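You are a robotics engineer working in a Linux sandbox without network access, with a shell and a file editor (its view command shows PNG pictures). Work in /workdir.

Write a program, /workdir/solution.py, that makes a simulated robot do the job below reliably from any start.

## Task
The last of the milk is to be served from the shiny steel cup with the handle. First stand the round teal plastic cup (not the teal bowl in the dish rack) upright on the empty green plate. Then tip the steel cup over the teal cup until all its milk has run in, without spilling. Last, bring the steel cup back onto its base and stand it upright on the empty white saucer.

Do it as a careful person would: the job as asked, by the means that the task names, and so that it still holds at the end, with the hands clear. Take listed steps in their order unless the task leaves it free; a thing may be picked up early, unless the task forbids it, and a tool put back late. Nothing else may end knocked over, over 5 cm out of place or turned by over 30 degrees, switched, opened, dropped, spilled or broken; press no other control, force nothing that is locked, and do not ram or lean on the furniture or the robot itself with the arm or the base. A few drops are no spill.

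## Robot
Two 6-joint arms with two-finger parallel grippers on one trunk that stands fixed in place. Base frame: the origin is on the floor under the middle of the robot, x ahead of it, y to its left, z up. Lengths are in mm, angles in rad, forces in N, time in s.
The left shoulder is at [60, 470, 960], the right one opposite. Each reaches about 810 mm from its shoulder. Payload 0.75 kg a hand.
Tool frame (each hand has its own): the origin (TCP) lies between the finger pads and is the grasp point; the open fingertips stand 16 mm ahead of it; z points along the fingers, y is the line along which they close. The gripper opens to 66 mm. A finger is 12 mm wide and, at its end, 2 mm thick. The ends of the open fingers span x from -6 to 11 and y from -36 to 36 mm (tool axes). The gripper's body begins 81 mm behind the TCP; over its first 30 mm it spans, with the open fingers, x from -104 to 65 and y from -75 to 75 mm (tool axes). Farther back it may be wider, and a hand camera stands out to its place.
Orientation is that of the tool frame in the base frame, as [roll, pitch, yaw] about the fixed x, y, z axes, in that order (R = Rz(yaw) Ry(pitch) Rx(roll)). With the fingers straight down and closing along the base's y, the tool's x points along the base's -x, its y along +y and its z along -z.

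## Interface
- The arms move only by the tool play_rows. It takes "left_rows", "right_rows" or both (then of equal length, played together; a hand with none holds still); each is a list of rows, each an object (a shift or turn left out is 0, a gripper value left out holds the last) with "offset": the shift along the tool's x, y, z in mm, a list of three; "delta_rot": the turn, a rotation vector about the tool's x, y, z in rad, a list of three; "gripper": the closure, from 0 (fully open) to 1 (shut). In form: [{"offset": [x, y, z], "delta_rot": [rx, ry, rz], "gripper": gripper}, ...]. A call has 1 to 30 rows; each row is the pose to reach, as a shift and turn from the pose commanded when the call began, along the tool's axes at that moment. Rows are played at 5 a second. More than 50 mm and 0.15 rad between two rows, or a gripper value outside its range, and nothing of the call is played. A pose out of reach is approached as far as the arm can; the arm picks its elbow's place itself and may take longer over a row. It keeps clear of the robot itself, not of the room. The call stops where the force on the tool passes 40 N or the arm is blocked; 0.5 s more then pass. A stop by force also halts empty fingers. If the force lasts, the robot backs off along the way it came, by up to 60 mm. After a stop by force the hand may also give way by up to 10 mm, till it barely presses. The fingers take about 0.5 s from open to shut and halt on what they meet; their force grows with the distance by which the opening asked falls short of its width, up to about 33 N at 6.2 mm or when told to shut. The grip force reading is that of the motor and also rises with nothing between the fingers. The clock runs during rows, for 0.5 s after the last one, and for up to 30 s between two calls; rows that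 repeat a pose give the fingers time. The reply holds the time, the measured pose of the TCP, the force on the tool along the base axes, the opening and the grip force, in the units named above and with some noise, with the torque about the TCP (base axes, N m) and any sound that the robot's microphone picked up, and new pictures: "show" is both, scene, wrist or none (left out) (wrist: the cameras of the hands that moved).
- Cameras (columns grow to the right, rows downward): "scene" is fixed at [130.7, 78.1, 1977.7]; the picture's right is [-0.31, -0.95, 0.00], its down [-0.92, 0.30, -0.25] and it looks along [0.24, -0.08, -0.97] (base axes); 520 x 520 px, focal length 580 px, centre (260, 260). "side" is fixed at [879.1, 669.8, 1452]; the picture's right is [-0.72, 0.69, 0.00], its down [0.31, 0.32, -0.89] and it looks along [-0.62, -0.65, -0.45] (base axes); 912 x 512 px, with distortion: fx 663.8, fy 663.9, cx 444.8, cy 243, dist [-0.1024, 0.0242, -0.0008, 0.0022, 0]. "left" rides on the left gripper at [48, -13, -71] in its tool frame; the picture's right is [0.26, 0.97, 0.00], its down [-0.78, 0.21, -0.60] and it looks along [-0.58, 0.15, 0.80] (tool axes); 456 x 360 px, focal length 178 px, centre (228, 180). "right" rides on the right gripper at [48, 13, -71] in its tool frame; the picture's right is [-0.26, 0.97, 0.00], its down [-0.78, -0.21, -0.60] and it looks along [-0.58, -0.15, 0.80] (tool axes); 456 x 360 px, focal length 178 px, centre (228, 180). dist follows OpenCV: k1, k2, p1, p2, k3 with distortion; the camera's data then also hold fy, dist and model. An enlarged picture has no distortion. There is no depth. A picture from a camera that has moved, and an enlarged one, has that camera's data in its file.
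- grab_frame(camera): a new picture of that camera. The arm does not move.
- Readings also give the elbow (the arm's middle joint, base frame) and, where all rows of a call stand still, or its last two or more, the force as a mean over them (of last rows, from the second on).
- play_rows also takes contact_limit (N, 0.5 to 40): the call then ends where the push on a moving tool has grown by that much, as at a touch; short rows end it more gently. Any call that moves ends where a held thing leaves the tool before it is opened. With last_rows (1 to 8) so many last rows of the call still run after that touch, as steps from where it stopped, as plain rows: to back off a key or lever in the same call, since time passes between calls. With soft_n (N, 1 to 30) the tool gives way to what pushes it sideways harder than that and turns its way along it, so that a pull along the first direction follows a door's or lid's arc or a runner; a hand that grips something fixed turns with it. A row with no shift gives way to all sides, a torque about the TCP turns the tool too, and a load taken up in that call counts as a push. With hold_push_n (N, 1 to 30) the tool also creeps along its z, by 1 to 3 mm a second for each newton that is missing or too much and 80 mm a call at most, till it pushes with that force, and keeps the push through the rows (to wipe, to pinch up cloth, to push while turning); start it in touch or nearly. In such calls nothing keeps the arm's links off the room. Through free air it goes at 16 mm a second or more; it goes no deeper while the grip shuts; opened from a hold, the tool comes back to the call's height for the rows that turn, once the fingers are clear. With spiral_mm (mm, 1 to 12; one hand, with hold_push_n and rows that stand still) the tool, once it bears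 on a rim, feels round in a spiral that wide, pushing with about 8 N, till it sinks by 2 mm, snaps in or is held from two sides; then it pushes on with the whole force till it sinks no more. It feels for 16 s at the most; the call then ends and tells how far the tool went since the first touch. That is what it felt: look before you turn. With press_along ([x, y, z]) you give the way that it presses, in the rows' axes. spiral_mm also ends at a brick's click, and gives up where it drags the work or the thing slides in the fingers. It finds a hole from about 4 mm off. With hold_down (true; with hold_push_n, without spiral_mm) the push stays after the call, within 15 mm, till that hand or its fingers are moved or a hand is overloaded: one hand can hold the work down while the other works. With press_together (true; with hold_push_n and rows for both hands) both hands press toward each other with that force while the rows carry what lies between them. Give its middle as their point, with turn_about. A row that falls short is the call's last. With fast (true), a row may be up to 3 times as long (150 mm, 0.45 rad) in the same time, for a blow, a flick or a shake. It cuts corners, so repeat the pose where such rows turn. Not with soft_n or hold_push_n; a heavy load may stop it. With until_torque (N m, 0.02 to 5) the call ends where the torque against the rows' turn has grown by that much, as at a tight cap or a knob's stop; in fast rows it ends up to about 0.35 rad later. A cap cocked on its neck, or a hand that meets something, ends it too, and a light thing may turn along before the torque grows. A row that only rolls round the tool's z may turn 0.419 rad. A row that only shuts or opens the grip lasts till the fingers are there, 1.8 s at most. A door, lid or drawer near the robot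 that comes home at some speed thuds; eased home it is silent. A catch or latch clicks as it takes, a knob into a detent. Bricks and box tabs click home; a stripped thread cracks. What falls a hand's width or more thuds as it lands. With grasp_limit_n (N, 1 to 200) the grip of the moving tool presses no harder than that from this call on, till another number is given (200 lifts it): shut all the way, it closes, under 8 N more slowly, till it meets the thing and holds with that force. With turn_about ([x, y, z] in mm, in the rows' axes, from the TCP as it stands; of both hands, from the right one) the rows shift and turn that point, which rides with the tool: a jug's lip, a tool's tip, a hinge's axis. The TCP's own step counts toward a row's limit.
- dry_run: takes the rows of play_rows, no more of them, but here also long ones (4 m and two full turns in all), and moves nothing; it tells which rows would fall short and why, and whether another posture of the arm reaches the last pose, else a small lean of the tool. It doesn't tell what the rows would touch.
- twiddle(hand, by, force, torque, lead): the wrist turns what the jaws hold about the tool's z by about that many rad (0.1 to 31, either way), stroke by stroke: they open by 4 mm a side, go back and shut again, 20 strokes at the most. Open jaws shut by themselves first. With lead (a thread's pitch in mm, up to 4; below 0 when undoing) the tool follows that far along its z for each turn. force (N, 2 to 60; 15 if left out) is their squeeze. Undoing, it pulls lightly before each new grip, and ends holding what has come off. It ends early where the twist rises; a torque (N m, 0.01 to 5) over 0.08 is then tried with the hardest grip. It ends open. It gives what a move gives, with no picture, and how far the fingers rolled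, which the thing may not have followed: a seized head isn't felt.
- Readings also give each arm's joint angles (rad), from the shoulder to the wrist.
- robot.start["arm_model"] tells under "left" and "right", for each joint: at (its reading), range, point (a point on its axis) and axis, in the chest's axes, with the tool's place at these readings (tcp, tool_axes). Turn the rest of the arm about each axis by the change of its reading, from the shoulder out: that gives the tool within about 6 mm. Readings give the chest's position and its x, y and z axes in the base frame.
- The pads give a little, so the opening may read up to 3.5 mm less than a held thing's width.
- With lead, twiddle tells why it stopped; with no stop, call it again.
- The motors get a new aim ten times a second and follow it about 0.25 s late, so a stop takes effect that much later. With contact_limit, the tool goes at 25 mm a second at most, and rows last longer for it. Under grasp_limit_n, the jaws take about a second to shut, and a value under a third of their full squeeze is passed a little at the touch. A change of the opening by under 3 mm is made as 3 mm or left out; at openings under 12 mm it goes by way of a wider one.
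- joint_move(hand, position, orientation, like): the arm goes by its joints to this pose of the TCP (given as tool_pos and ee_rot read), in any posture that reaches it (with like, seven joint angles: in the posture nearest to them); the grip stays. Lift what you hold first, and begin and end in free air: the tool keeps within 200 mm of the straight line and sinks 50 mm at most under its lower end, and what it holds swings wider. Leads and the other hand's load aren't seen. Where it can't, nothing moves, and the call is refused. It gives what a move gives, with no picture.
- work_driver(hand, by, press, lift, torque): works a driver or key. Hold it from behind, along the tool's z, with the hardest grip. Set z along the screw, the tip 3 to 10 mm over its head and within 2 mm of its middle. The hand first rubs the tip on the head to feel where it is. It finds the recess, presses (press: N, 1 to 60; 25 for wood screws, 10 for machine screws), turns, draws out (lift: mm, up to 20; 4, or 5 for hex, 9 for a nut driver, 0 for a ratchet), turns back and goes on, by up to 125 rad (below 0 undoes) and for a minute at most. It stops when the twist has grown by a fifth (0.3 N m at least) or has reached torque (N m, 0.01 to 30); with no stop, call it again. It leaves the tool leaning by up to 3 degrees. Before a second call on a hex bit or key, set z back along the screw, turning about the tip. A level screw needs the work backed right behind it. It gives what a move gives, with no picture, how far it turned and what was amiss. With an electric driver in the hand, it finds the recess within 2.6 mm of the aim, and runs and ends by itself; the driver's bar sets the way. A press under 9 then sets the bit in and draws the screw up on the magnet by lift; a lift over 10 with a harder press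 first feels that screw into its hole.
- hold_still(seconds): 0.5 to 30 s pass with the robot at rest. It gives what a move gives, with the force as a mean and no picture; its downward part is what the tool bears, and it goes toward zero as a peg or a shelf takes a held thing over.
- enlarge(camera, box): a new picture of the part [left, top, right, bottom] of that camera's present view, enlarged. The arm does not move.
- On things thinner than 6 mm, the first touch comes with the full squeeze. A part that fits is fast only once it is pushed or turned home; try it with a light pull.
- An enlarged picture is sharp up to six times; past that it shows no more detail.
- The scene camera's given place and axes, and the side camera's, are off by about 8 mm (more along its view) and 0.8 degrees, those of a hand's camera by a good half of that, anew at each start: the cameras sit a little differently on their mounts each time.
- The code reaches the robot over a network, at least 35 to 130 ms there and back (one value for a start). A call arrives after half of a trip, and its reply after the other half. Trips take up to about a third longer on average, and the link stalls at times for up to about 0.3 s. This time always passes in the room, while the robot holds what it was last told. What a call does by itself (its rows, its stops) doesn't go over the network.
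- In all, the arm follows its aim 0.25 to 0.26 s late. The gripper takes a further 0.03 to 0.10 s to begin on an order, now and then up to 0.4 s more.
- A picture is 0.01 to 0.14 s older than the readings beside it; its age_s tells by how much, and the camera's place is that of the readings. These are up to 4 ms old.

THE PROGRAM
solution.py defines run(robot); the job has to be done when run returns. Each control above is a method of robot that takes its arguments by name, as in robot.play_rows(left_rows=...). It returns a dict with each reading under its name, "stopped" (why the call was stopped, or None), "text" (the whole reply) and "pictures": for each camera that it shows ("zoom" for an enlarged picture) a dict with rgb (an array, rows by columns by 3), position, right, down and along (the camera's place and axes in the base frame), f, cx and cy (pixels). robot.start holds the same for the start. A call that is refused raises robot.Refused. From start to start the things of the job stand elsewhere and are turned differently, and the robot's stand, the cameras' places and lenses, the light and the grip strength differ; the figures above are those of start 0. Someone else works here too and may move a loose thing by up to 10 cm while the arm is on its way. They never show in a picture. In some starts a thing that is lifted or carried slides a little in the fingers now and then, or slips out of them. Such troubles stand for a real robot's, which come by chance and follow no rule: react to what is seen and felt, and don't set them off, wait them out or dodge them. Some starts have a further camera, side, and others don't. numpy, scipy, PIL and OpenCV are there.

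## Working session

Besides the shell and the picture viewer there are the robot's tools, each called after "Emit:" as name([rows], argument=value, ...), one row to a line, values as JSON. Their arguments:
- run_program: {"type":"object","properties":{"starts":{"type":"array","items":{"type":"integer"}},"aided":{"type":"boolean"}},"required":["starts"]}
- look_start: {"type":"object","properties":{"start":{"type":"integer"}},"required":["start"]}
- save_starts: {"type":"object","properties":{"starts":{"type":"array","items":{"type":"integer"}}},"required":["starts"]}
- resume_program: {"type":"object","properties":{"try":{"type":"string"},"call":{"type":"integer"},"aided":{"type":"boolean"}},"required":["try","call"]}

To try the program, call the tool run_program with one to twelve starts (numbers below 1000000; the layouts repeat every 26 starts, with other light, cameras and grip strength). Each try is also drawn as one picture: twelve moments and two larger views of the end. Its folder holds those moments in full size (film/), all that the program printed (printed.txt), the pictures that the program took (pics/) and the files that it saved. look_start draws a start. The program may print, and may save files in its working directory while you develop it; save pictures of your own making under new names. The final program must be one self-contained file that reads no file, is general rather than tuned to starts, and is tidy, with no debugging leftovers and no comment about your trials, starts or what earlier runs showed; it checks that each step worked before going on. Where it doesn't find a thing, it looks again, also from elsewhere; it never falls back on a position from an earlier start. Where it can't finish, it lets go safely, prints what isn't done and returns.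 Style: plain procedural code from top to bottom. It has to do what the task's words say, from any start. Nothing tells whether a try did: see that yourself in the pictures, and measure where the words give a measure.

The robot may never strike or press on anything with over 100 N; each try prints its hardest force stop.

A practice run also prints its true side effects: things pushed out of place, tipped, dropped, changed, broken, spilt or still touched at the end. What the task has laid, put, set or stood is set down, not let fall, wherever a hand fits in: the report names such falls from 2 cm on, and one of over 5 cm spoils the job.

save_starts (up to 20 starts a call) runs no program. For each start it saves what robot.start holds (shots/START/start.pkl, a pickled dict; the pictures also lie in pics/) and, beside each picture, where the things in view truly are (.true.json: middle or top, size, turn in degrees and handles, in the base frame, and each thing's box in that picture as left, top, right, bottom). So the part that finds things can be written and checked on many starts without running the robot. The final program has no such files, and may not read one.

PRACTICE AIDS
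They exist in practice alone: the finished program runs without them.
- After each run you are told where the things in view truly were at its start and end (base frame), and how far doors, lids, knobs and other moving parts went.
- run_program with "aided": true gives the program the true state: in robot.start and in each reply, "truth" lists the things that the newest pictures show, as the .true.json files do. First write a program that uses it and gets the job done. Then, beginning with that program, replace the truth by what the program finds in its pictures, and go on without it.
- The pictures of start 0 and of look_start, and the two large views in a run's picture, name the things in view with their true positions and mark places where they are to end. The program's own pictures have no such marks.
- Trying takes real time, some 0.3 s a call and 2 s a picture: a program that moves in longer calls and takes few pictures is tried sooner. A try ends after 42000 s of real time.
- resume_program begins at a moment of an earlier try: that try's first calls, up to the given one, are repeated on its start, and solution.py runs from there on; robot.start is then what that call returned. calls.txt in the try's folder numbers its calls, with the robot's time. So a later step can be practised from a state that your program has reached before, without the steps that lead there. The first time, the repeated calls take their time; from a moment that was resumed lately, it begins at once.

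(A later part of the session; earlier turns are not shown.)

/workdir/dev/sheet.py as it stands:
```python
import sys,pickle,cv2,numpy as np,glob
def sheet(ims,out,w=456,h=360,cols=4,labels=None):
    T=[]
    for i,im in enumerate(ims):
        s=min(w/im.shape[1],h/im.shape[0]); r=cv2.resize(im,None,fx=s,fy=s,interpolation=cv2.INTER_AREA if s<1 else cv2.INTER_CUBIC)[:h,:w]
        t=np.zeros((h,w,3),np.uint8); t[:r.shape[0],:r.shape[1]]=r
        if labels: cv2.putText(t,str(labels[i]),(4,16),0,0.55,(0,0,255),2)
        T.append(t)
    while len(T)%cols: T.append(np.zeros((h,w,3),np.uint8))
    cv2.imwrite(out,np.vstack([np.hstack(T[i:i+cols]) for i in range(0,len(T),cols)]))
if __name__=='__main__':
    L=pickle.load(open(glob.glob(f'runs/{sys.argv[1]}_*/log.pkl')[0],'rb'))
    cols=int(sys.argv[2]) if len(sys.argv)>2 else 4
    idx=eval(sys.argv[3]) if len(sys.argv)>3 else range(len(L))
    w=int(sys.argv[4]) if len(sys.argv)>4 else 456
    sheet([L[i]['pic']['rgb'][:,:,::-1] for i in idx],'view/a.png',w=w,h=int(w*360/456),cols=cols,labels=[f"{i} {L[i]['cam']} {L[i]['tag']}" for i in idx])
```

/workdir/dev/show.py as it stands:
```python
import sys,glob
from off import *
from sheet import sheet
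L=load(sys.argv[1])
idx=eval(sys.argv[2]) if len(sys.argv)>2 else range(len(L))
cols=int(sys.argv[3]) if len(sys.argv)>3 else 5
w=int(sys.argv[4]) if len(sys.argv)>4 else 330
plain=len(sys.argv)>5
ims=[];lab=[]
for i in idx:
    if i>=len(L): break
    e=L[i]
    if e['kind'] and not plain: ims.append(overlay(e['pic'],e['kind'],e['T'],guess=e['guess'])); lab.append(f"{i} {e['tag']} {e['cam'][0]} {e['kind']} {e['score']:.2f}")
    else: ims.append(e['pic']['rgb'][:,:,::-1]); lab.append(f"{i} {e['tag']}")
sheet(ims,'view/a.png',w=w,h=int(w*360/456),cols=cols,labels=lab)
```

```bash
cd /workdir; cat > dev/why.sh <<'E'
#!/bin/bash
# why.sh RUN [lines before] [lines after]
cut -c1-${4:-175} runs/$1/out.txt | grep -v "guide $\|overlook $\|still_there" | sed 's/; the commanded.*//; s/  */ /g' | grep -B${2:-8} -A${3:-0} "PRINT Try"
E
chmod +x dev/why.sh; dev/why.sh 030_start2 14 8
```

```text
[ 143.9 c105] right 1 [455.7 -13.4 966.7] F [ 9.3 16.3 -3.2] o 21.8 q [ 61.6 31.1 80.9 -65.4 46.2 97.6]
[ 144.8 c106] right 1 [454.6 -13.9 965. ] F [ 6.1 11.1 -5.2] o 21.8 q [ 61.6 31. 81. -64.8 46.2 96.9]
[ 145.8 c107] right 2 [454.9 -13.1 968.7] F [ 1.3 1.3 -6.5] o 21.8 q [ 61.6 30.8 81. -65.3 46.1 97.4]
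[ 145.8 c108] #43 closer_look right pot 0.57 [489.1 65.2 893. ] yaw -92 lean [-0.7 1.4] moved [-0.4 -0.4 -0.6] true [488.3 73. ] foot 900.0 yaw -91 tilt 0
[ 147.9 c109] right 4 [474.1 -7.5 964.8] F [-11.1 -15.6 0.6] o 21.8 q [ 60. 33.5 77.5 -65.7 44.5 96.9]
[ 149.3 c110] right 4 [481.6 -5.9 952. ] F [-10.7 -15.2 1.6] o 21.8 q [ 59.3 35.7 75.6 -64.3 44.2 95.2]
[ 150.6 c111] right 2 [482.1 -5.6 952.1] F [-10.3 -16.5 2. ] o 9.3 q [ 59.2 35.7 75.5 -64.4 44.1 95.2]
[ 150.6 c112] #44 peek taken true [488.3 72. ] foot 900.0 yaw -91 tilt 0 | held [490.5 65.9 894. ] yaw -92 lean [ 0. -0.]
[ 150.6 c113] -> opening 9.3 level -6.0 grasp off [-0.1 2.2 -0.6]
[ 150.6 c113] pour 
[ 150.6 c113] carry [ 448.4 -167.6 993. ] yaw -95 lean [0. 0.]
[ 154.1 c114] right 12 [ 483.1 -6.4 1004.9] F [ 0.2 1.3 -10.7] o 19.2 q [ 59.2 33.1 69. -55.7 49.9 82.3]
[ 155.2 c115] !! stopped in row 1 (right hand): the held thing left the tool
[ 155.2 c115] right 3 [ 483.2 -7. 1014.1] F [ 0.9 -0.7 -0.5] o 0.0 q [ 59.2 32.3 68.8 -55.7 49.9 82.5]
[ 155.2 c115] PRINT Trying again, because the right arm was stopped: stopped in row 1 (right hand): the held thing left the tool
[ 155.2 c115] clear_hands 
[ 156.4 c116] right 2 [ 483.2 -6.9 1014.1] F [-1.1 -0.9 0.1] o 0.0 q [ 59.2 32.3 68.8 -55.7 49.9 82.5]
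[ 156.4 c117] #46 peek letgo true [502.6 54.3] foot 900.0 yaw -115 tilt 0 | held [491.8 63.7 954.9] yaw -93 lean [-0.9 0.3]
[ 156.4 c117] let_go [491.8 63.7 954.9] yaw -93 lean [-0.9 0.3]
[ 157.8 c118] right 2 [ 483.1 -6.9 1014.1] F [ 0.2 -0.1 -0.1] o 24.0 q [ 59.2 32.3 68.8 -55.7 50. 82.5]
[ 160.5 c119] right 10 [ 445.2 -23.2 1091. ] F [ 9.5 17.1 2.1] o 24.0 q [ 62.2 21.2 74.2 -56.4 52.8 84.4]
[ 162.5 c120] right 2 [ 445.2 -23.3 1090.9] F [ 0. -2. -0.6] o 65.6 q [ 62.2 21.2 74.2 -56.4 52.8 84.7]
[ 167.0 c121] right 19 [ 302.8 -470.2 1160.6] F [9.8 1.7 7.8] o 65.6 q [ -1.2 -33.1 103.2 1.4 88. -1.3]
--
[ 246.2 c170] right 25 [ 450.7 -258.7 1093.3] F [14.2 10.3 1.1] o 7.0 q [ 38.4 -9.4 107.5 -35. 42.3 19.4]
[ 248.3 c171] right 7 [ 414.3 -251.7 1049.1] F [6.6 5.6 1.2] o 7.0 q [ 45.6 -12.7 122.6 -57.7 36.6 81.7]
[ 248.3 c171] stand_on saucer
[ 252.5 c172] left 17 [ 296.6 472.5 1159. ] F [ 8.8 -0.9 7.8] o 65.6 q [ -1.8 -33.9 103.9 1.4 88.7 -1.1]
[ 252.5 c172] carry [347.1 165.8 945.7] yaw -74 lean [0. 0.]
[ 253.5 c173] right 1 [ 413.6 -251.3 1048.5] F [7.1 9.1 0.4] o 7.0 q [ 45.7 -12.7 122.9 -58.2 36.2 82.3]
[ 259.3 c174] right 25 [ 368.6 77.1 1006.6] F [ -7.6 -20.4 -3.9] o 6.7 q [ 68.5 28. 76.6 -48.7 35.4 67.5]
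[ 260.3 c175] right 2 [ 362.9 94.2 1002.4] F [ -7.4 -19.9 -4.5] o 6.7 q [ 69.4 30.5 73.1 -47. 35.5 66.1]
[ 260.3 c176] #71 peek carried true [345.2 162.8] foot 923.0 yaw -81 tilt 18 | held [346.7 166.2 944.2] yaw -74 lean [-0.2 0.1]
[ 260.3 c176] -> [346.7 166.2 944.2] yaw -74 lean [-0.2 0.1] opening 6.7
[ 260.3 c176] post_watch 
[ 266.1 c177] left 24 [ 358.6 297.8 1099.3] F [-12.9 2.7 -6.2] o 65.6 q [ 9.3 -3.9 95.2 37.6 93.8 -96.7]
[ 266.1 c177] -> left [ 358.6 297.8 1099.3] q=[ -9.3 -3.9 95.2 -37.7 93.8 96.7]
[ 266.1 c178] #72 guide left pot 0.47 [357.3 185.9 942.5] yaw -76 lean [-4.2 4.2] moved [11. 18.1 -8.7] true [345.2 164.8] foot 924.0 yaw -81 tilt 18
[ 266.1 c178] PRINT Trying again, because the steel cup is not seen in the hand
[ 266.1 c178] clear_hands 
[ 268.7 c179] right 2 [ 362.6 96. 1002.7] F [ -3.5 -11.2 -2.3] o 6.7 q [ 69.4 30.7 72.8 -46.9 35.4 66.1]
[ 274.6 c180] left 26 [ 298.6 468.5 1159.6] F [ 8.3 -1.6 8.4] o 65.6 q [ 0. -33.4 103.4 0.4 88.9 0.1]
[ 274.6 c180] carry [514.1 64.7 925.7] yaw -90 lean [0. 0.]
[ 276.5 c181] right 1 [ 362.3 96.6 1002. ] F [-2.2 -6.9 -2.7] o 6.7 q [ 69.5 30.8 72.7 -46.9 35.3 66. ]
[ 280.7 c182] right 18 [510.3 -8.1 999.4] F [-0.3 1.5 9.8] o 6.1 q [ 53.2 31. 73.7 -49.7 33.3 70.3]
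[ 282.2 c183] right 4 [511.8 -11. 997.6] F [-2.4 -2.2 11.8] o 6.4 q [ 53.1 31.1 73.9 -50.9 33.7 70.3]
[ 283.4 c184] right 3 [507.8 -9. 967.3] F [2. 2.9 8.6] o 6.1 q [ 53.3 33.3 74.4 -49.2 33.4 69.4]
```

```bash
cd /workdir; dev/why.sh 030_start8 13 | tail -n +14
```

```text
[ 105.1 c78] PRINT Trying again, because the steel cup does not stand as it did
--
[ 120.8 c85] right 6 [ 603.9 -135. 1040.8] F [-19.3 -19.1 -5.6] o 65.8 q [ 43.9 43.9 40.1 -45.7 72.2 47.9]
[ 120.8 c86] #38 closer_look right pot 0.70 [ 622.6 -140.2 894.8] yaw 39 lean [-1.5 -1.3] moved [ 5.8 -8.5 0.6] true [ 613.4 -131.6] foot 900.0 yaw 36 tilt 0
[ 124.5 c87] right 2 [ 605.3 -134.2 1042.3] F [-4.8 -4.7 1. ] o 30.2 q [ 44. 44.1 39.9 -46.5 71.9 48.5]
[ 126.3 c88] right 5 [ 629.9 -151.4 1010. ] F [-16.6 -13.7 -2.4] o 30.2 q [ 41.5 46.9 41.3 -48.4 68.1 49.1]
[ 127.0 c89] right 1 [ 632.8 -150.1 1016.1] F [-22.1 -19.8 -5. ] o 30.2 q [ 41.4 47.4 39.5 -48.2 68.3 48.4]
[ 127.0 c90] #39 closer_look right pot 0.57 [ 621.9 -138.6 895.9] yaw 39 lean [-1.3 -1.3] moved [-0.7 1.5 1. ] true [ 613.4 -131.6] foot 900.0 yaw 36 tilt 0
[ 129.2 c91] right 5 [ 628. -154.1 996.3] F [18.2 18.6 5.5] o 30.2 q [ 41.4 45. 47.8 -50.5 64.3 54. ]
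[ 130.9 c92] right 5 [ 628.3 -155.3 988.2] F [-14.9 -9.1 5.9] o 30.1 q [ 41.3 44.3 51.1 -51.8 61.7 56.9]
[ 132.1 c93] right 3 [ 628.6 -155.2 988. ] F [-17.5 -8.5 11.3] o 30.0 q [ 41.2 44.5 50.6 -51.4 62. 56.3]
[ 133.2 c94] right 3 [ 628.8 -155.5 987.9] F [ 9.5 20.4 26.4] o 30.2 q [ 41.2 44.5 50.6 -51.3 62.1 56.1]
[ 134.4 c95] right 3 [ 629. -155.6 987.6] F [-5.3 8.5 25.3] o 30.1 q [ 41.2 44.4 50.8 -51.5 61.8 56.3]
[ 135.9 c96] !! stopped in row 3 (right hand): the force on the tool passed its limit at 40 N (the readings are from after the stop)
[ 135.9 c96] right 3 [ 628.8 -155.3 987.9] F [-5.2 -3.5 -0.3] o 30.0 q [ 41.2 44.4 50.9 -51.6 61.7 56.5]
[ 135.9 c96] PRINT Trying again, because the right arm was stopped: stopped in row 3 (right hand): the force on the tool passed its limit at 40 N (the readings are from after 
--
[ 168.3 c115] right 6 [ 607.9 -136. 1039.4] F [-19.9 -18.2 -5.8] o 65.9 q [ 43.7 45.6 37.2 -45.6 73.4 46.9]
[ 168.3 c116] #50 closer_look right pot 0.71 [ 625.2 -141.7 894.9] yaw 38 lean [-1.6 -1.3] moved [ 5.1 -8.6 0.8] true [ 617.4 -133.6] foot 900.0 yaw 36 tilt 0
[ 172.2 c117] right 2 [ 609.4 -134.9 1040.5] F [-14.1 -13.6 -3.8] o 30.1 q [ 43.8 45.8 37. -46.1 73. 47.2]
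[ 173.8 c118] right 5 [ 632.3 -154.7 1013. ] F [-4.3 -3.4 2.2] o 30.1 q [ 41. 47.6 39.3 -47.6 69.3 47.9]
[ 173.8 c119] #51 closer_look right pot 0.70 [ 620.3 -141.1 896.4] yaw 38 lean [-2.4 0.1] moved [-4.8 0.6 1.5] true [ 617.4 -133.6] foot 900.0 yaw 36 tilt 0
[ 175.2 c120] right 1 [ 631.9 -149.2 1015. ] F [-21.9 -20.2 -5.8] o 30.1 q [ 41.7 49.4 35.6 -48. 71.3 46.5]
[ 175.2 c121] #52 closer_look right pot 0.74 [ 621.7 -142. 896.2] yaw 39 lean [-3.4 -0.6] moved [ 1.4 -0.9 -0.2] true [ 617.4 -133.6] foot 900.0 yaw 36 tilt 0
[ 177.2 c122] right 4 [ 630. -152.9 994.8] F [19.6 20.7 4.1] o 30.1 q [ 41.5 46.9 44.5 -50. 66.3 50.7]
[ 178.7 c123] right 5 [ 630.8 -156.6 988.8] F [19.2 20.8 7.4] o 30.4 q [ 41.2 46.1 47.4 -51.1 64.5 54.1]
[ 180.0 c124] right 3 [ 630.7 -157.4 989.5] F [-7.5 -3.8 10.8] o 30.5 q [ 41.3 45.6 48.6 -52.1 63.8 54.9]
[ 181.2 c125] right 3 [ 630.8 -157.5 989.3] F [-12.9 -6.7 12.5] o 30.4 q [ 41.2 46.2 47.1 -51.2 64.9 53.4]
[ 182.5 c126] !! stopped in row 3 (right hand): the force on the tool passed its limit at 40 N (the readings are from after the stop)
[ 182.5 c126] right 3 [ 630.8 -157. 989.4] F [-7.9 -6.3 -3.2] o 30.0 q [ 41.2 45.9 47.9 -51.4 64.2 53.5]
[ 182.5 c126] PRINT Trying again, because the right arm was stopped: stopped in row 3 (right hand): the force on the tool passed its limit at 40 N (the readings are from after
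--
[ 252.8 c175] #76 closer_look right pot 0.66 [ 615.6 -137.1 893.6] yaw 4 lean [-1.3 0.8] moved [-3.2 -2.7 -6.4] true [ 612. -137.6] foot 900.0 yaw 2 tilt 0
[ 256.3 c176] right 7 [ 603. -144.5 1042.5] F [-21.6 -6.9 -3.3] o 65.9 q [ 19.1 38.6 49.5 45.5 65.8 -47.6]
[ 256.3 c177] #77 closer_look right pot 0.72 [ 617.4 -136.6 899.5] yaw 4 lean [-0.4 -1.5] moved [1.8 0.5 5.9] true [ 612. -137.6] foot 900.0 yaw 2 tilt 0
[ 258.5 c178] right 2 [ 604. -144.3 1043.6] F [-21.8 -6.7 -5.4] o 30.0 q [ 19. 38.8 49.3 46.3 65.8 -47.8]
[ 259.8 c179] right 4 [ 608. -120.6 1016.4] F [-21.9 -9.6 -3.6] o 30.0 q [ 21.4 42.3 47.7 44.8 62.6 -48.1]
[ 259.8 c180] #78 closer_look right pot 0.73 [ 617.8 -135.9 898.8] yaw 3 lean [-0. -1.9] moved [ 0.4 0.7 -0.7] true [ 612. -137.6] foot 900.0 yaw 2 tilt 0
[ 261.8 c181] right 4 [ 606.3 -117.8 999.3] F [22.9 6.7 4.9] o 30.0 q [ 21.8 40.4 55.3 48.4 56.1 -53.2]
[ 263.6 c182] right 6 [ 604.1 -115. 988.9] F [ 9.2 -0.2 15.8] o 29.5 q [ 22.2 40.3 57.5 49.5 54.3 -56.2]
[ 264.6 c183] right 2 [ 603.4 -114.9 988.5] F [ 0.4 -3.5 13.3] o 30.1 q [ 22.3 40.3 57.4 49. 54.4 -55.6]
[ 265.6 c184] right 2 [ 602.4 -114.6 988.7] F [ 6.6 0. 17.9] o 30.2 q [ 22.3 40.3 57.4 49. 54.8 -55.3]
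[ 266.5 c185] right 2 [ 602.5 -114.5 989. ] F [25.1 6.2 27.6] o 30.1 q [ 22.2 40.3 57.5 49.4 54.6 -55.3]
[ 267.6 c186] !! stopped in row 2 (right hand): the force on the tool passed its limit at 40 N (the readings are from after the stop)
[ 267.6 c186] right 2 [ 602.5 -114.2 989.1] F [-11.2 -3.7 -3.4] o 29.8 q [ 22.2 40.3 57.6 49.6 54.6 -55.2]
[ 267.6 c186] PRINT Trying again, because the right arm was stopped: stopped in row 2 (right hand): the force on the tool passed its limit at 40 N (the readings are from after
--
[ 330.9 c231] take right pot side=-1 q=[ 41.3 18.1 105.5 -93.4 17.2 112.3]
[ 337.1 c232] right 15 [ 418.9 -118.4 1102.7] F [-11.4 -11.2 -7.8] o 65.9 q [44.9 15.5 63.6 -1.3 80.4 2.6]
[ 337.1 c233] #100 closer_look right pot 0.66 [508.3 -80. 894.1] yaw -57 lean [-0.9 -0.5] moved [19.4 -0.5 -5.9] true [505.7 -82.6] foot 900.0 yaw -59 tilt 0
[ 342.4 c234] right 15 [ 494.6 -163.5 995.9] F [10.5 11.4 -2.9] o 65.9 q [ 40.3 8.8 111.1 -82. 13.9 98.4]
[ 342.4 c235] #101 closer_look right pot 0.80 [514.2 -86.6 895.3] yaw -57 lean [-1.7 -0.6] moved [ 5.9 -6.6 1.2] true [505.7 -82.6] foot 900.0 yaw -59 tilt 0
[ 344.5 c236] right 2 [ 493.3 -164.1 995.8] F [ 8.9 6.1 -4.4] o 21.7 q [ 40.3 8.6 111.3 -81.6 13.8 98.2]
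[ 345.9 c237] right 4 [ 520.8 -159.6 973. ] F [-11.5 -6.3 3.3] o 21.7 q [ 38.8 14.9 107.1 -89.7 13.7 103.8]
[ 345.9 c238] #102 closer_look right pot 0.53 [511.2 -85.4 896.5] yaw -56 lean [-0.9 2.9] moved [-2.9 1.3 1.2] true [505.7 -82.6] foot 900.0 yaw -59 tilt 0
[ 347.8 c239] right 4 [ 541.8 -150.2 958.4] F [-9.8 -7.4 3.6] o 21.7 q [ 37.2 19.7 101. -70.1 11.2 84.9]
[ 348.9 c240] right 3 [ 549.7 -147. 953.2] F [-11.2 -7.5 3.6] o 21.7 q [ 36.9 21.5 99. -68.4 11. 83.4]
[ 350.1 c241] right 2 [ 550.4 -146.3 952.9] F [-9.5 -6.9 4.5] o 9.4 q [ 36.8 21.7 98.8 -67.1 10.9 81.8]
[ 350.1 c242] #103 peek taken true [511.7 -85. ] foot 899.0 yaw -51 tilt 1 | held [514.1 -84.5 895.5] yaw -56 lean [-0. 0.]
[ 350.1 c243] -> opening 9.4 level -4.5 grasp off [-0.4 0.5 0.9]
[ 350.1 c243] PRINT Trying again, because the steel cup stands too far away to be lifted
```

```bash
cd /workdir; python3 dev/show.py 030_start8 "[37,38,39,51,52,78,102]" 4 420; cp view/a.png view/b.png; grep -n "take \|slide\|-> opening\|peek slid" runs/030_start8/out.txt | cut -c1-170; awk '/112.*c8[0-9]\] take|c8[0-4]\] take/{f=1} f' runs/030_start8/out.txt | head -3; cut -c1-175 runs/030_start2/out.txt | sed 's/  */ /g' | awk '/155.2 c115. clear/{f=1} f' | grep -v "guide $\|overlook $\|still_there\|find scene" | sed -n 8,75p | grep -v "closer_look\|-> place"
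```

```text
28:[  37.8 c30] take right cup side=0 q=[ 17.8  38.   56.3   1.8  67.2 -42.7]
41:[  54.5 c42]   -> opening 5.5 level -2.6 grasp off [0.9 0.4 4.3]
92:[  97.1 c76] take right pot side=0 q=[ 36.   35.   62.9 -26.3  46.8  18.7]
102:[ 111.2 c82] take right pot side=0 q=[ 41.1  45.2  49.3 -48.8  63.3  54.4]
136:[ 159.7 c112] take right pot side=0 q=[ 40.7  45.7  48.4 -48.5  63.4  53.8]
162:[ 192.6 c133] take right pot side=0 q=[30.5 34.9 63.1 19.  43.1 -6.6]
178:[ 215.2 c148]   -> opening 4.8 level -2.4 grasp off [-1.7  0.7 -1.8]
179:[ 215.2 c148] slide [ 601.  -130.5  900. ] yaw -90 lean [0. 0.]
181:[ 220.3 c150]   #64 peek slid true [ 611.  -135.3] foot 897.0 yaw 1 tilt 8 | held [ 605.  -134.7  901.1] yaw -90 lean [-0.3 -0.4]
208:[ 247.7 c173] take right pot side=0 q=[ 22.1  42.5  54.1  48.   57.2 -51.6]
241:[ 291.4 c202] take right pot side=0 q=[ 26.4  39.8  54.3  30.3  54.2 -26.4]
254:[ 307.5 c214]   -> opening 4.8 level -3.1 grasp off [-1.6  2.3 -2.8]
255:[ 307.5 c214] slide [492.3 -76.5 900. ] yaw -82 lean [0. 0.]
258:[ 316.0 c217]   #93 peek slid true [505.4 -81.7] foot 895.0 yaw -65 tilt 14 | held [496.8 -77.9 904. ] yaw -82 lean [ 0.2 -0.8]
277:[ 330.9 c231] take right pot side=-1 q=[ 41.3  18.1 105.5 -93.4  17.2 112.3]
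290:[ 350.1 c243]   -> opening 9.4 level -4.5 grasp off [-0.4  0.5  0.9]
310:[ 364.0 c258] take right pot side=0 q=[46.  29.3 68.9 -8.9 49.7 43.8]
324:[ 383.4 c271]   -> opening 6.7 level -4.0 grasp off [ 0.5  0.7 -0.8]
325:[ 383.4 c271] slide [495.2 -80.8 900. ] yaw -86 lean [0. 0.]
327:[ 387.3 c273]   #116 peek slid true [500.  -82.5] foot 899.0 yaw -77 tilt 2 | held [497.9 -83.4 897.1] yaw -86 lean [-0.2 -0.2]
346:[ 401.9 c287] take right pot side=-1 q=[ 44.2  16.  108.9 -92.2  23.  115.3]
359:[ 421.0 c299]   -> opening 9.4 level -1.5 grasp off [-0.9  0.3  0.7]
[ 111.2 c82] take right pot side=0 q=[ 41.1  45.2  49.3 -48.8  63.3  54.4]
[ 111.2 c82] overlook 
[ 117.7 c83]      right 17 [ 529.4 -166.3 1095. ] F [-15.6 -10.8  -8.9] o 65.8 q [33.4 24.4 53.  -1.6 76.5  2.4]
[ 167.0 c121] right 19 [ 302.8 -470.2 1160.6] F [9.8 1.7 7.8] o 65.6 q [ -1.2 -33.1 103.2 1.4 88. -1.3]
[ 167.0 c125] take right pot side=-1 q=[ 62.6 43.2 61.7 -62.6 61.9 99. ]
[ 174.7 c126] right 19 [ 441.6 3.9 1080.9] F [-15.6 -20.6 -9.4] o 65.6 q [51.6 32.3 44.4 -1.3 71.4 2. ]
[ 180.7 c128] right 18 [ 407.2 -3.7 1000.5] F [ 0.1 -0.4 4.7] o 65.6 q [ 69.6 33.5 70.6 -61.6 67.8 101.7]
[ 182.8 c130] right 2 [406.6 -3.5 997. ] F [ -1.8 -10.3 0.5] o 21.8 q [ 69.7 33.9 70.6 -61.6 67.9 101.7]
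[ 184.4 c131] right 5 [444.5 -17.4 970.3] F [-0.8 -2. 4.1] o 21.8 q [ 65.1 36.1 71.8 -62.9 62.8 101. ]
[ 185.3 c132] right 1 [443.2 -17.5 966.1] F [-3.4 -9.5 2.2] o 21.8 q [ 65.3 36.5 71.8 -63. 63.2 101. ]
[ 187.2 c134] right 4 [463.3 -16.1 956.1] F [ -9.6 -16.1 0.2] o 21.8 q [ 63.1 38.8 69.1 -62. 60.8 99.4]
[ 188.5 c135] right 3 [472.8 -18.3 951.8] F [-10.1 -18.5 0.5] o 21.8 q [ 61.9 39.6 68.4 -61.4 59.7 98.5]
[ 189.8 c136] right 2 [473.2 -18. 951.6] F [ -9.6 -20.2 0.8] o 9.3 q [ 61.9 39.7 68.2 -61.4 59.7 98.4]
[ 189.8 c137] #54 peek taken true [502. 52.6] foot 900.0 yaw -113 tilt 0 | held [506.4 48.1 893.7] yaw -113 lean [-0. 0.]
[ 189.8 c138] -> opening 9.3 level -6.3 grasp off [-0.5 0.6 -0. ]
[ 189.8 c138] pour 
[ 189.8 c138] carry [ 444.5 -168.3 992.7] yaw -102 lean [0. 0.]
[ 193.2 c139] right 12 [472.8 -18.2 999.2] F [ 1.6 2. -13.4] o 9.6 q [ 61.8 37.8 61.4 -56.1 65.4 87.9]
[ 194.7 c140] right 4 [ 473.8 -18.5 1022.3] F [12.5 22.4 -6.1] o 9.6 q [ 61.9 35.9 61.3 -57. 65.1 88.5]
[ 199.2 c141] right 19 [ 421.5 -241.8 1050.3] F [10.2 12.9 -5.5] o 9.6 q [ 46.4 -10.8 121.8 -62.9 35.7 87.3]
[ 199.2 c142] #56 peek carried true [ 437.4 -168.3] foot 980.0 yaw -101 tilt 8 | held [ 441.7 -169.9 993.3] yaw -102 lean [ 0.6 -0.5]
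[ 199.2 c142] -> [ 441.7 -169.9 993.3] yaw -102 lean [ 0.6 -0.5] opening 9.6
[ 199.2 c142] post_watch 
[ 203.4 c143] left 17 [ 415.1 9.3 1105.8] F [-13.3 12.9 -6. ] o 65.6 q [ 41.4 22.5 63.1 38.4 62.6 -54.8]
[ 203.4 c143] -> left [ 415.1 9.3 1105.8] q=[-41.4 22.4 63.3 -38.4 62.6 54.8]
[ 203.4 c144] #57 guide left pot 0.75 [ 441. -186.3 988.1] yaw -103 lean [-5.7 1.1] moved [ -0.2 -15.9 -11.4] true [ 436.4 -169.3] foot 980.0 yaw -101 tilt 8
[ 203.4 c145] #58 guide left cup 0.87 [ 447.4 -161.2 911.4] yaw 164 lean [-0.8 -2.8] moved [ -1.9 -15.4 1.4] true [ 436. -157.] foot 909.0 yaw 25 tilt 0
[ 203.4 c145] tip to (42, 24)
[ 209.3 c146] right 18 [ 453.9 -241.5 1104.4] F [ -9.3 -9.9 -10.4] o 9.6 q [ 41.5 -8.5 107.2 -43.8 40.7 20.2]
[ 209.3 c147] #59 guide left pot 0.66 [ 461.6 -235.3 1019.2] yaw -81 lean [-43.9 -11. ] moved [ 4. -3.7 2.2] true [ 451. -210.] foot 987.0 yaw -78 tilt 44
[ 211.4 c149] right 2 [ 448.5 -239.6 1096. ] F [10.4 11.4 -0.8] o 9.6 q [ 42.1 -8.5 108.1 -42.9 41.1 22. ]
[ 211.4 c149] tip to (56, 12)
[ 214.0 c150] right 10 [ 457.9 -223.7 1094.5] F [-10.1 -10.8 -8.1] o 9.6 q [ 43.6 -5.6 106.5 -48.1 40.4 11.3]
[ 214.0 c151] #61 guide left pot 0.65 [ 468.2 -234. 1009.7] yaw -73 lean [-54.1 -19.5] moved [-1. 1.2 0.8] true [ 454. -202.] foot 971.0 yaw -69 tilt 56
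[ 216.1 c153] right 1 [ 458.1 -224.8 1092.3] F [ 8.6 10.7 0.7] o 9.6 q [ 43.7 -5.6 107. -49.2 40.1 12. ]
[ 216.1 c153] tip to (66, 8)
[ 218.1 c154] right 7 [ 459.6 -212.4 1090.5] F [-0.6 0. 2.1] o 9.6 q [ 45.3 -4.2 107.1 -54.5 39.2 6.7]
[ 218.1 c155] #63 guide left pot 0.59 [ 478.8 -239.3 1004.5] yaw -65 lean [-57.3 -29.7] moved [ 1.4 -3.5 -4.3] true [ 458. -199.] foot 966.0 yaw -63 tilt 65
[ 220.3 c157] right 2 [ 460.3 -204.6 1090.3] F [ -8.9 -12.3 -8.7] o 9.6 q [ 46.4 -3.1 106.4 -56.5 39.9 5.1]
[ 220.3 c157] tip to (86, 7)
[ 223.4 c158] right 12 [ 450.3 -171.3 1083. ] F [ 0.6 -1.5 2. ] o 9.3 q [ 52.8 0.2 109.2 -77.4 42.1 8.1]
[ 223.4 c159] #65 guide left pot 0.52 [ 491.3 -221.2 1013.9] yaw -55 lean [-69.9 -52.8] moved [-0.7 0.7 2. ] true [ 458. -173.] foot 971.0 yaw -58 tilt 86
[ 223.4 c160] tip to (102, 7)
[ 227.2 c161] right 10 [ 432.8 -152.2 1073.7] F [1.8 0. 2.8] o 9.3 q [ 58.2 2.9 113.9 -95.2 48.6 13. ]
[ 227.2 c162] #67 guide left pot 0.60 [ 484.9 -202.4 1023. ] yaw -53 lean [-78.8 -66.9] moved [-5.1 10.8 0.5] true [ 450. -160.] foot 962.0 yaw 138 tilt 100
[ 227.2 c163] tip to (126, 8)
[ 232.0 c164] right 14 [ 407.3 -129.3 1061.8] F [ 0.7 -0.7 3.2] o 9.3 q [ 64.5 9.3 117.8 -110.9 63.2 8.7]
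[ 232.0 c165] #69 guide left pot 0.55 [ 472. -183.1 1040.1] yaw -38 lean [-79.4 -93.9] moved [-1. 8.7 -6.3] true [ 433. -146.] foot 957.0 yaw 134 tilt 121
[ 234.4 c167] right 2 [ 407.4 -134.1 1060. ] F [0.1 1.7 4.2] o 9.3 q [ 64. 11.7 119.9 -117.6 69.1 13.2]
[ 239.1 c168] tip to (np.float64(126.23337410693127), 30)
[ 240.6 c169] right 4 [ 407.8 -131.7 1075.6] F [ 0.4 0.6 -15.7] o 9.3 q [ 64.2 10. 118.5 -116.3 67.8 9. ]
[ 240.6 c169] tip to (0, 38)
[ 246.2 c170] right 25 [ 450.7 -258.7 1093.3] F [14.2 10.3 1.1] o 7.0 q [ 38.4 -9.4 107.5 -35. 42.3 19.4]
[ 248.3 c171] right 7 [ 414.3 -251.7 1049.1] F [6.6 5.6 1.2] o 7.0 q [ 45.6 -12.7 122.6 -57.7 36.6 81.7]
[ 248.3 c171] stand_on saucer
[ 252.5 c172] left 17 [ 296.6 472.5 1159. ] F [ 8.8 -0.9 7.8] o 65.6 q [ -1.8 -33.9 103.9 1.4 88.7 -1.1]
[ 252.5 c172] carry [347.1 165.8 945.7] yaw -74 lean [0. 0.]
[ 253.5 c173] right 1 [ 413.6 -251.3 1048.5] F [7.1 9.1 0.4] o 7.0 q [ 45.7 -12.7 122.9 -58.2 36.2 82.3]
[ 259.3 c174] right 25 [ 368.6 77.1 1006.6] F [ -7.6 -20.4 -3.9] o 6.7 q [ 68.5 28. 76.6 -48.7 35.4 67.5]
[ 260.3 c175] right 2 [ 362.9 94.2 1002.4] F [ -7.4 -19.9 -4.5] o 6.7 q [ 69.4 30.5 73.1 -47. 35.5 66.1]
[ 260.3 c176] #71 peek carried true [345.2 162.8] foot 923.0 yaw -81 tilt 18 | held [346.7 166.2 944.2] yaw -74 lean [-0.2 0.1]
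```

View /workdir/view/b.png

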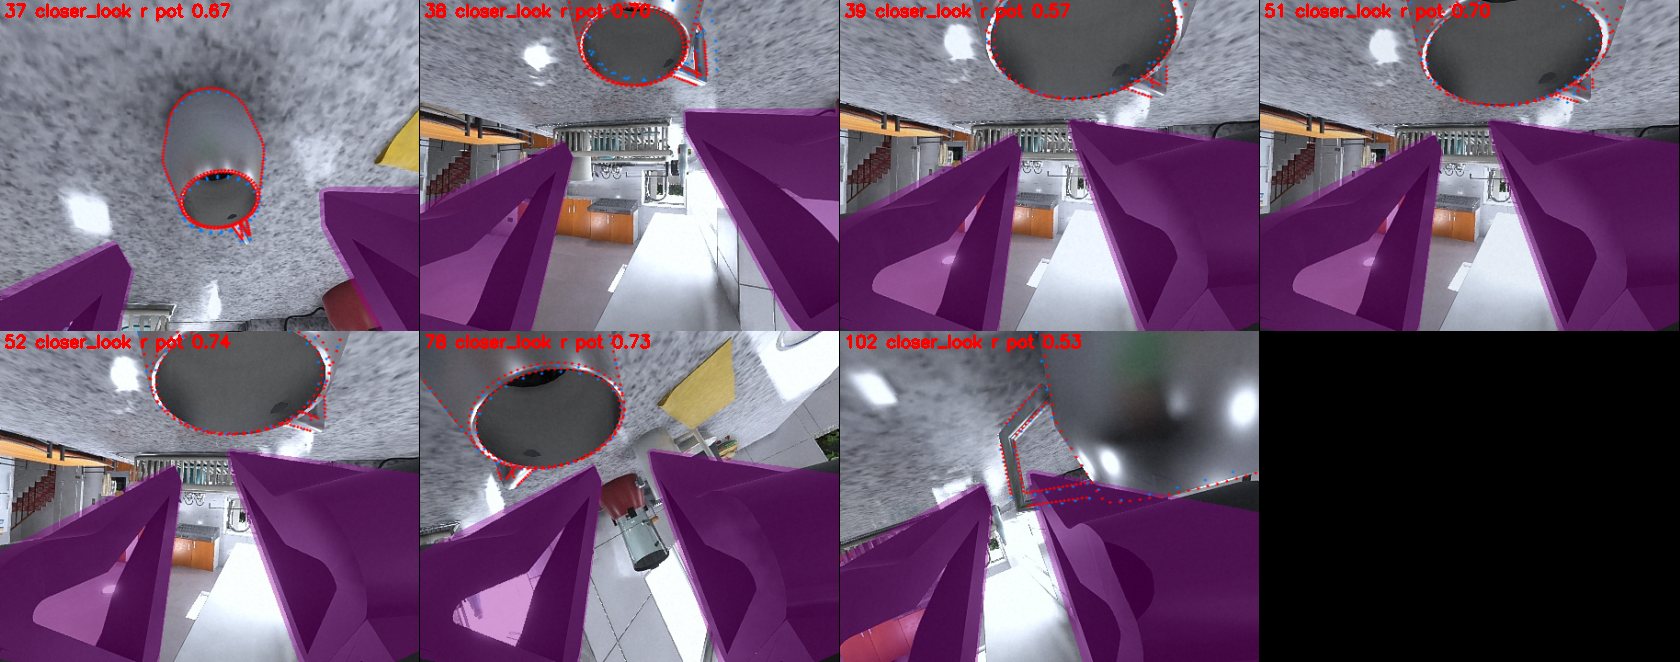

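```bash
cd /workdir; dev/why.sh 030_start13 5 | tail -n +1 | cut -c1-150; grep "take \|slide\|-> opening\|peek slid" runs/030_start13/out.txt | cut -c1-150 | sed 's/  */ /g'; echo; dev/why.sh 030_start19 9 6 | tail -n 16 | cut -c1-150; grep -A4 "215.2 c148. slide" runs/030_start8/out.txt | cut -c1-150
```

```text
[ 75.2 c56] left 17 [ 561.1 214.5 1085. ] F [-20.8 11.7 -9.5] o 65.9 q [27.4 24.6 54.6 -1. 74.5 2.1]
[ 75.2 c57] #22 closer_look left pot 0.58 [653.4 187. 886.9] yaw -13 lean [-1.9 3.3] moved [ 11.7 -7.8 -13.1] true [657.6 183.7] foot 900.0 yaw -15 ti
[ 78.6 c58] left 5 [ 637.7 187. 1039.1] F [-20.4 6.7 -4.6] o 65.9 q [ 18.2 40.3 42.6 29.1 66.2 -24.8]
[ 78.6 c59] #23 closer_look left pot 0.70 [650.2 180.7 895.7] yaw -14 lean [-1.9 4.6] moved [-3.2 -6.3 8.8] true [657.6 183.7] foot 900.0 yaw -15 tilt
[ 80.9 c60] left 2 [ 638.6 186.6 1039.6] F [-24.3 7.1 -6.1] o 30.0 q [ 18.1 40.4 42.5 29.3 66. -25.1]
[ 80.9 c60] PRINT Trying again, because the left arm does not reach
--
[ 102.5 c72] left 2 [ 644.4 192.1 1036.7] F [-13.5 2. -1.2] o 30.0 q [ 13.4 44.4 40.4 46. 69.4 -47.5]
[ 104.2 c73] left 4 [ 654.5 162.7 1020.1] F [3.5 0.7 5. ] o 30.0 q [ 16. 54.9 23.4 43.4 73.8 -37.6]
[ 105.1 c74] left 1 [ 655.5 162.4 1005.1] F [12.9 -3.1 4.2] o 30.0 q [ 16. 56.4 22.6 42.9 74.4 -36.8]
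[ 106.3 c75] left 3 [ 654.7 163.6 1014.5] F [ 9.9 -3.7 -5. ] o 30.0 q [ 15.9 55.5 23. 43.5 74.3 -37.3]
[ 106.3 c76] #30 closer_look left pot 0.76 [653. 182.2 899.4] yaw -15 lean [-0.3 5.2] moved [-0. 2.6 1.2] true [657.6 183.7] foot 900.0 yaw -15 tilt 0
[ 106.3 c76] PRINT Trying again, because the left arm does not reach
--
[ 129.9 c89] left 2 [ 653.4 203.5 1039.4] F [-26.1 8.2 -7.3] o 30.0 q [ 19.7 36.3 49.5 18. 55.7 -49.7]
[ 131.5 c90] left 5 [ 678.3 182.6 1009.6] F [-32. 11.7 -9.2] o 30.0 q [ 20.8 48.5 32.4 16.4 61.9 -44.9]
[ 131.5 c91] #38 closer_look left pot 0.69 [653.7 182.7 897. ] yaw -14 lean [-1. 4.] moved [-2.5 3.2 5.8] true [657.6 183.7] foot 900.0 yaw -15 tilt 0
[ 132.9 c92] left 1 [ 680.1 186.3 1015. ] F [-30.3 9.9 -7.6] o 30.0 q [ 19.8 51.6 25.3 17.8 67.1 -44.1]
[ 132.9 c93] #39 closer_look left pot 0.69 [652.6 179.8 893.4] yaw -13 lean [-1.1 5.2] moved [-1.1 -2.9 -3.7] true [657.6 183.7] foot 900.0 yaw -15 ti
[ 132.9 c93] PRINT Trying again, because the left arm does not reach
--
[ 149.6 c101] left 18 [ 561.9 217. 1081.3] F [-21.4 11.1 -9.5] o 65.9 q [27. 24.5 55.4 -0.8 74. 1.9]
[ 149.6 c102] #44 closer_look left pot 0.56 [653.8 186.7 887.3] yaw -12 lean [-1.9 3.3] moved [ 11.5 -8.9 -12.7] true [657.6 183.7] foot 900.0 yaw -15
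[ 153.6 c103] left 10 [ 641.9 188.6 1030.3] F [ 4.1 -2.3 2. ] o 65.9 q [ 38.8 58.5 14.1 -46.7 85.2 44.4]
[ 153.6 c104] #45 closer_look left pot 0.67 [654.9 190.2 889.2] yaw -11 lean [-2.5 4. ] moved [1.1 3.5 1.9] true [657.6 183.7] foot 900.0 yaw -15 tilt
[ 155.8 c105] left 2 [ 641.6 188.7 1032.4] F [-8.1 7.5 -0.3] o 30.0 q [ 38.9 58. 14.9 -47.2 84.9 44.6]
[ 155.8 c105] PRINT Trying again, because the left arm does not reach
--
[ 175.2 c117] #51 closer_look left pot 0.72 [652.1 181.2 894.2] yaw -10 lean [-1.3 3.8] moved [-1.5 -5.1 6.7] true [657.6 183.7] foot 900.0 yaw -15 ti
[ 177.5 c118] left 2 [ 640.1 184.4 1039.9] F [-29.9 9. -8.4] o 30.0 q [ 18.5 41. 41.2 28.2 66.2 -22.7]
[ 179.1 c119] left 4 [ 657.2 166.6 1022.2] F [ 2.1 -0.3 3.1] o 30.0 q [ 19.3 52. 24. 27.8 72.2 -15.4]
[ 180.5 c120] !! stopped in row 2 (left hand): the force on the tool passed its limit at 40 N (the readings are from after the stop)
[ 180.5 c120] left 2 [ 652.6 167.3 1001.8] F [-21.4 7.2 -7.9] o 30.0 q [ 19.5 50.7 29.5 27.7 70.5 -16.2]
[ 180.5 c120] PRINT Trying again, because the left arm was stopped: stopped in row 2 (left hand): the force on the tool passed its limit at 40 N (the 
--
[ 224.6 c148] put_down [602.6 213.8 905.3] yaw 94 lean [0. 0.]
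[ 225.4 c149] left 1 [627.7 210.6 992. ] F [-10. 12.1 15.4] o 4.5 q [ 38.5 47.2 43.9 -51. 76.3 104.6]
[ 226.2 c150] left 1 [628.2 210.6 991.9] F [ 16.3 -11. 28. ] o 4.5 q [ 38.5 47.1 44.1 -51.1 76. 104.7]
[ 227.2 c151] !! stopped in row 1 (left hand): the force on the tool passed its limit at 40 N (the readings are from after the stop)
[ 227.2 c151] left 1 [628.9 209.1 991. ] F [ 0.4 -0.1 -0.6] o 4.5 q [ 38.6 47.2 44.3 -51.6 75.5 104.7]
[ 227.2 c151] PRINT Trying again, because the left arm was stopped: stopped in row 1 (left hand): the force on the tool passed its limit at 40 N (the 
[ 9.9 c17] take right cup side=0 q=[ 39.9 13.6 96. 7.6 53. -60.3]
[ 33.4 c29] -> opening 5.3 level -1.1 grasp off [1.6 0.6 2.2]
[ 67.5 c55] take left pot side=0 q=[-19.8 39.3 55.3 -32.4 55.9 30.7]
[ 88.8 c67] take left pot side=0 q=[-15.6 42.1 55. -49.3 60.2 55.2]
[ 115.4 c83] take left pot side=0 q=[-19.2 40.3 53.5 -21. 48.5 54.2]
[ 141.9 c100] take left pot side=0 q=[-35.4 44.1 51.1 49.7 64.7 -57. ]
[ 164.5 c113] take left pot side=0 q=[-19.4 39.8 54.4 -33.1 57.1 32.1]
[ 189.0 c127] take left pot side=0 q=[-16. 41.3 56.4 -49.2 58.4 54.5]
[ 214.4 c145] -> opening 11.5 level -0.9 grasp off [-4.6 -1.7 -2.5]
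[ 214.4 c145] slide [600.9 213.8 900. ] yaw 94 lean [0. 0.]
[ 224.6 c148] #62 peek slid true [616.1 223.8] foot 894.0 yaw 64 tilt 16 | held [602.6 213.8 905.3] yaw 94 lean [-0.5 -0.6]
[ 241.5 c166] take left pot side=0 q=[-25.8 30.8 66.4 3.6 49.9 -34.1]
[ 259.3 c178] -> opening 6.9 level -6.6 grasp off [ 0.4 -1.3 0.2]
[ 259.3 c178] slide [608.2 239.9 900. ] yaw 99 lean [0. 0.]
[ 263.3 c180] #74 peek slid true [616.4 240.1] foot 899.0 yaw 85 tilt 4 | held [612.7 244.2 896.2] yaw 99 lean [ 0. -0.7]
[ 276.5 c194] take left pot side=0 q=[-23.8 36.5 53.3 -3.2 69.6 143.8]
[ 300.1 c209] -> opening 4.5 level -6.6 grasp off [ 1.4 -0.4 -1.3]
[ 300.1 c209] slide [596.5 247.7 900. ] yaw 95 lean [0. 0.]
[ 302.9 c211] #87 peek slid true [599.6 246. ] foot 899.0 yaw 92 tilt 3 | held [595.9 248.1 895.4] yaw 95 lean [-0.1 -0. ]
[ 316.2 c225] take left pot side=1 q=[ -23.9 14.9 110.6 93.1 23.7 -116.8]
[ 339.3 c241] -> opening 9.4 level -2.1 grasp off [ 1.1 -0.8 0.6]

[ 249.7 c183] -> opening 9.6 level -4.7 grasp off [-0.9 0.6 0.1]
[ 249.7 c183] slide [488. -64.1 900. ] yaw -142 lean [0. 0.]
[ 253.5 c184] left 15 [ 430.2 -104.2 953.9] F [ 10.7 -17.5 -5.2] o 9.5 q [ 61.3 38.7 71.6 -53.6 17.8 50.6]
[ 253.5 c185] #72 peek slid true [481.4 -66. ] foot 899.0 yaw -138 tilt 1 | held [490.4 -62.8 896.1] yaw -142 lean [-0.1 -0.4]
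[ 253.5 c185] -> [490.4 -62.8 896.1] yaw -142 lean [-0.1 -0.4] opening 9.5
[ 253.5 c185] stand_on saucer
[ 253.5 c185] carry [379.9 196.6 947.3] yaw 169 lean [0. 0.]
[ 256.2 c186] !! stopped in row 8 (left hand): the held thing left the tool
[ 256.2 c186] left 12 [ 426.3 -105.3 990.4] F [-3.6 9.7 -2.8] o 0.0 q [ 61.6 36.1 68.4 -40.1 22.1 36.2]
[ 256.2 c186] PRINT Trying again, because the left arm was stopped: stopped in row 8 (left hand): the held thing left the tool
[ 256.2 c186] clear_hands 
[ 257.2 c187] left 2 [ 426.9 -105.2 991.2] F [ 0.7 -3.1 1.1] o 0.0 q [ 61.6 36.1 68.4 -40.8 22.1 36.9]
[ 257.2 c188] #73 peek letgo true [476.8 -72.6] foot 900.0 yaw -127 tilt 0 | held [487.1 -63.6 933.6] yaw -142 lean [ 0.5 -0.2]
[ 257.2 c188] let_go [487.1 -63.6 933.6] yaw -142 lean [ 0.5 -0.2]
[ 258.5 c189] left 2 [ 426.6 -106. 991.3] F [ 0.2 -0.8 -1.1] o 24.0 q [ 61.6 36.1 68.4 -40.7 21.8 36.9]
[ 261.1 c190] left 10 [ 398.6 -74.1 1075.4] F [ 7.1 -12. -3.2] o 24.0 q [ 62.8 22.5 78.1 -46.4 21.1 43.2]
[ 215.2 c148] slide [ 601.  -130.5  900. ] yaw -90 lean [0. 0.]
[ 220.3 c149]      right 22 [ 618.3 -111.   985.5] F [-19.1 -19.5  -2. ] o 3.2 q [ 40.1  45.4  43.5 -29.5  60.   67.7]
[ 220.3 c150]   #64 peek slid true [ 611.  -135.3] foot 897.0 yaw 1 tilt 8 | held [ 605.  -134.7  901.1] yaw -90 lean [-0.3 -0.4]
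[ 220.3 c150]   -> [ 605.  -134.7  901.1] yaw -90 lean [-0.3 -0.4] opening 3.2
[ 220.3 c150] put_down [ 605.  -134.7  901.1] yaw -90 lean [0. 0.]
```

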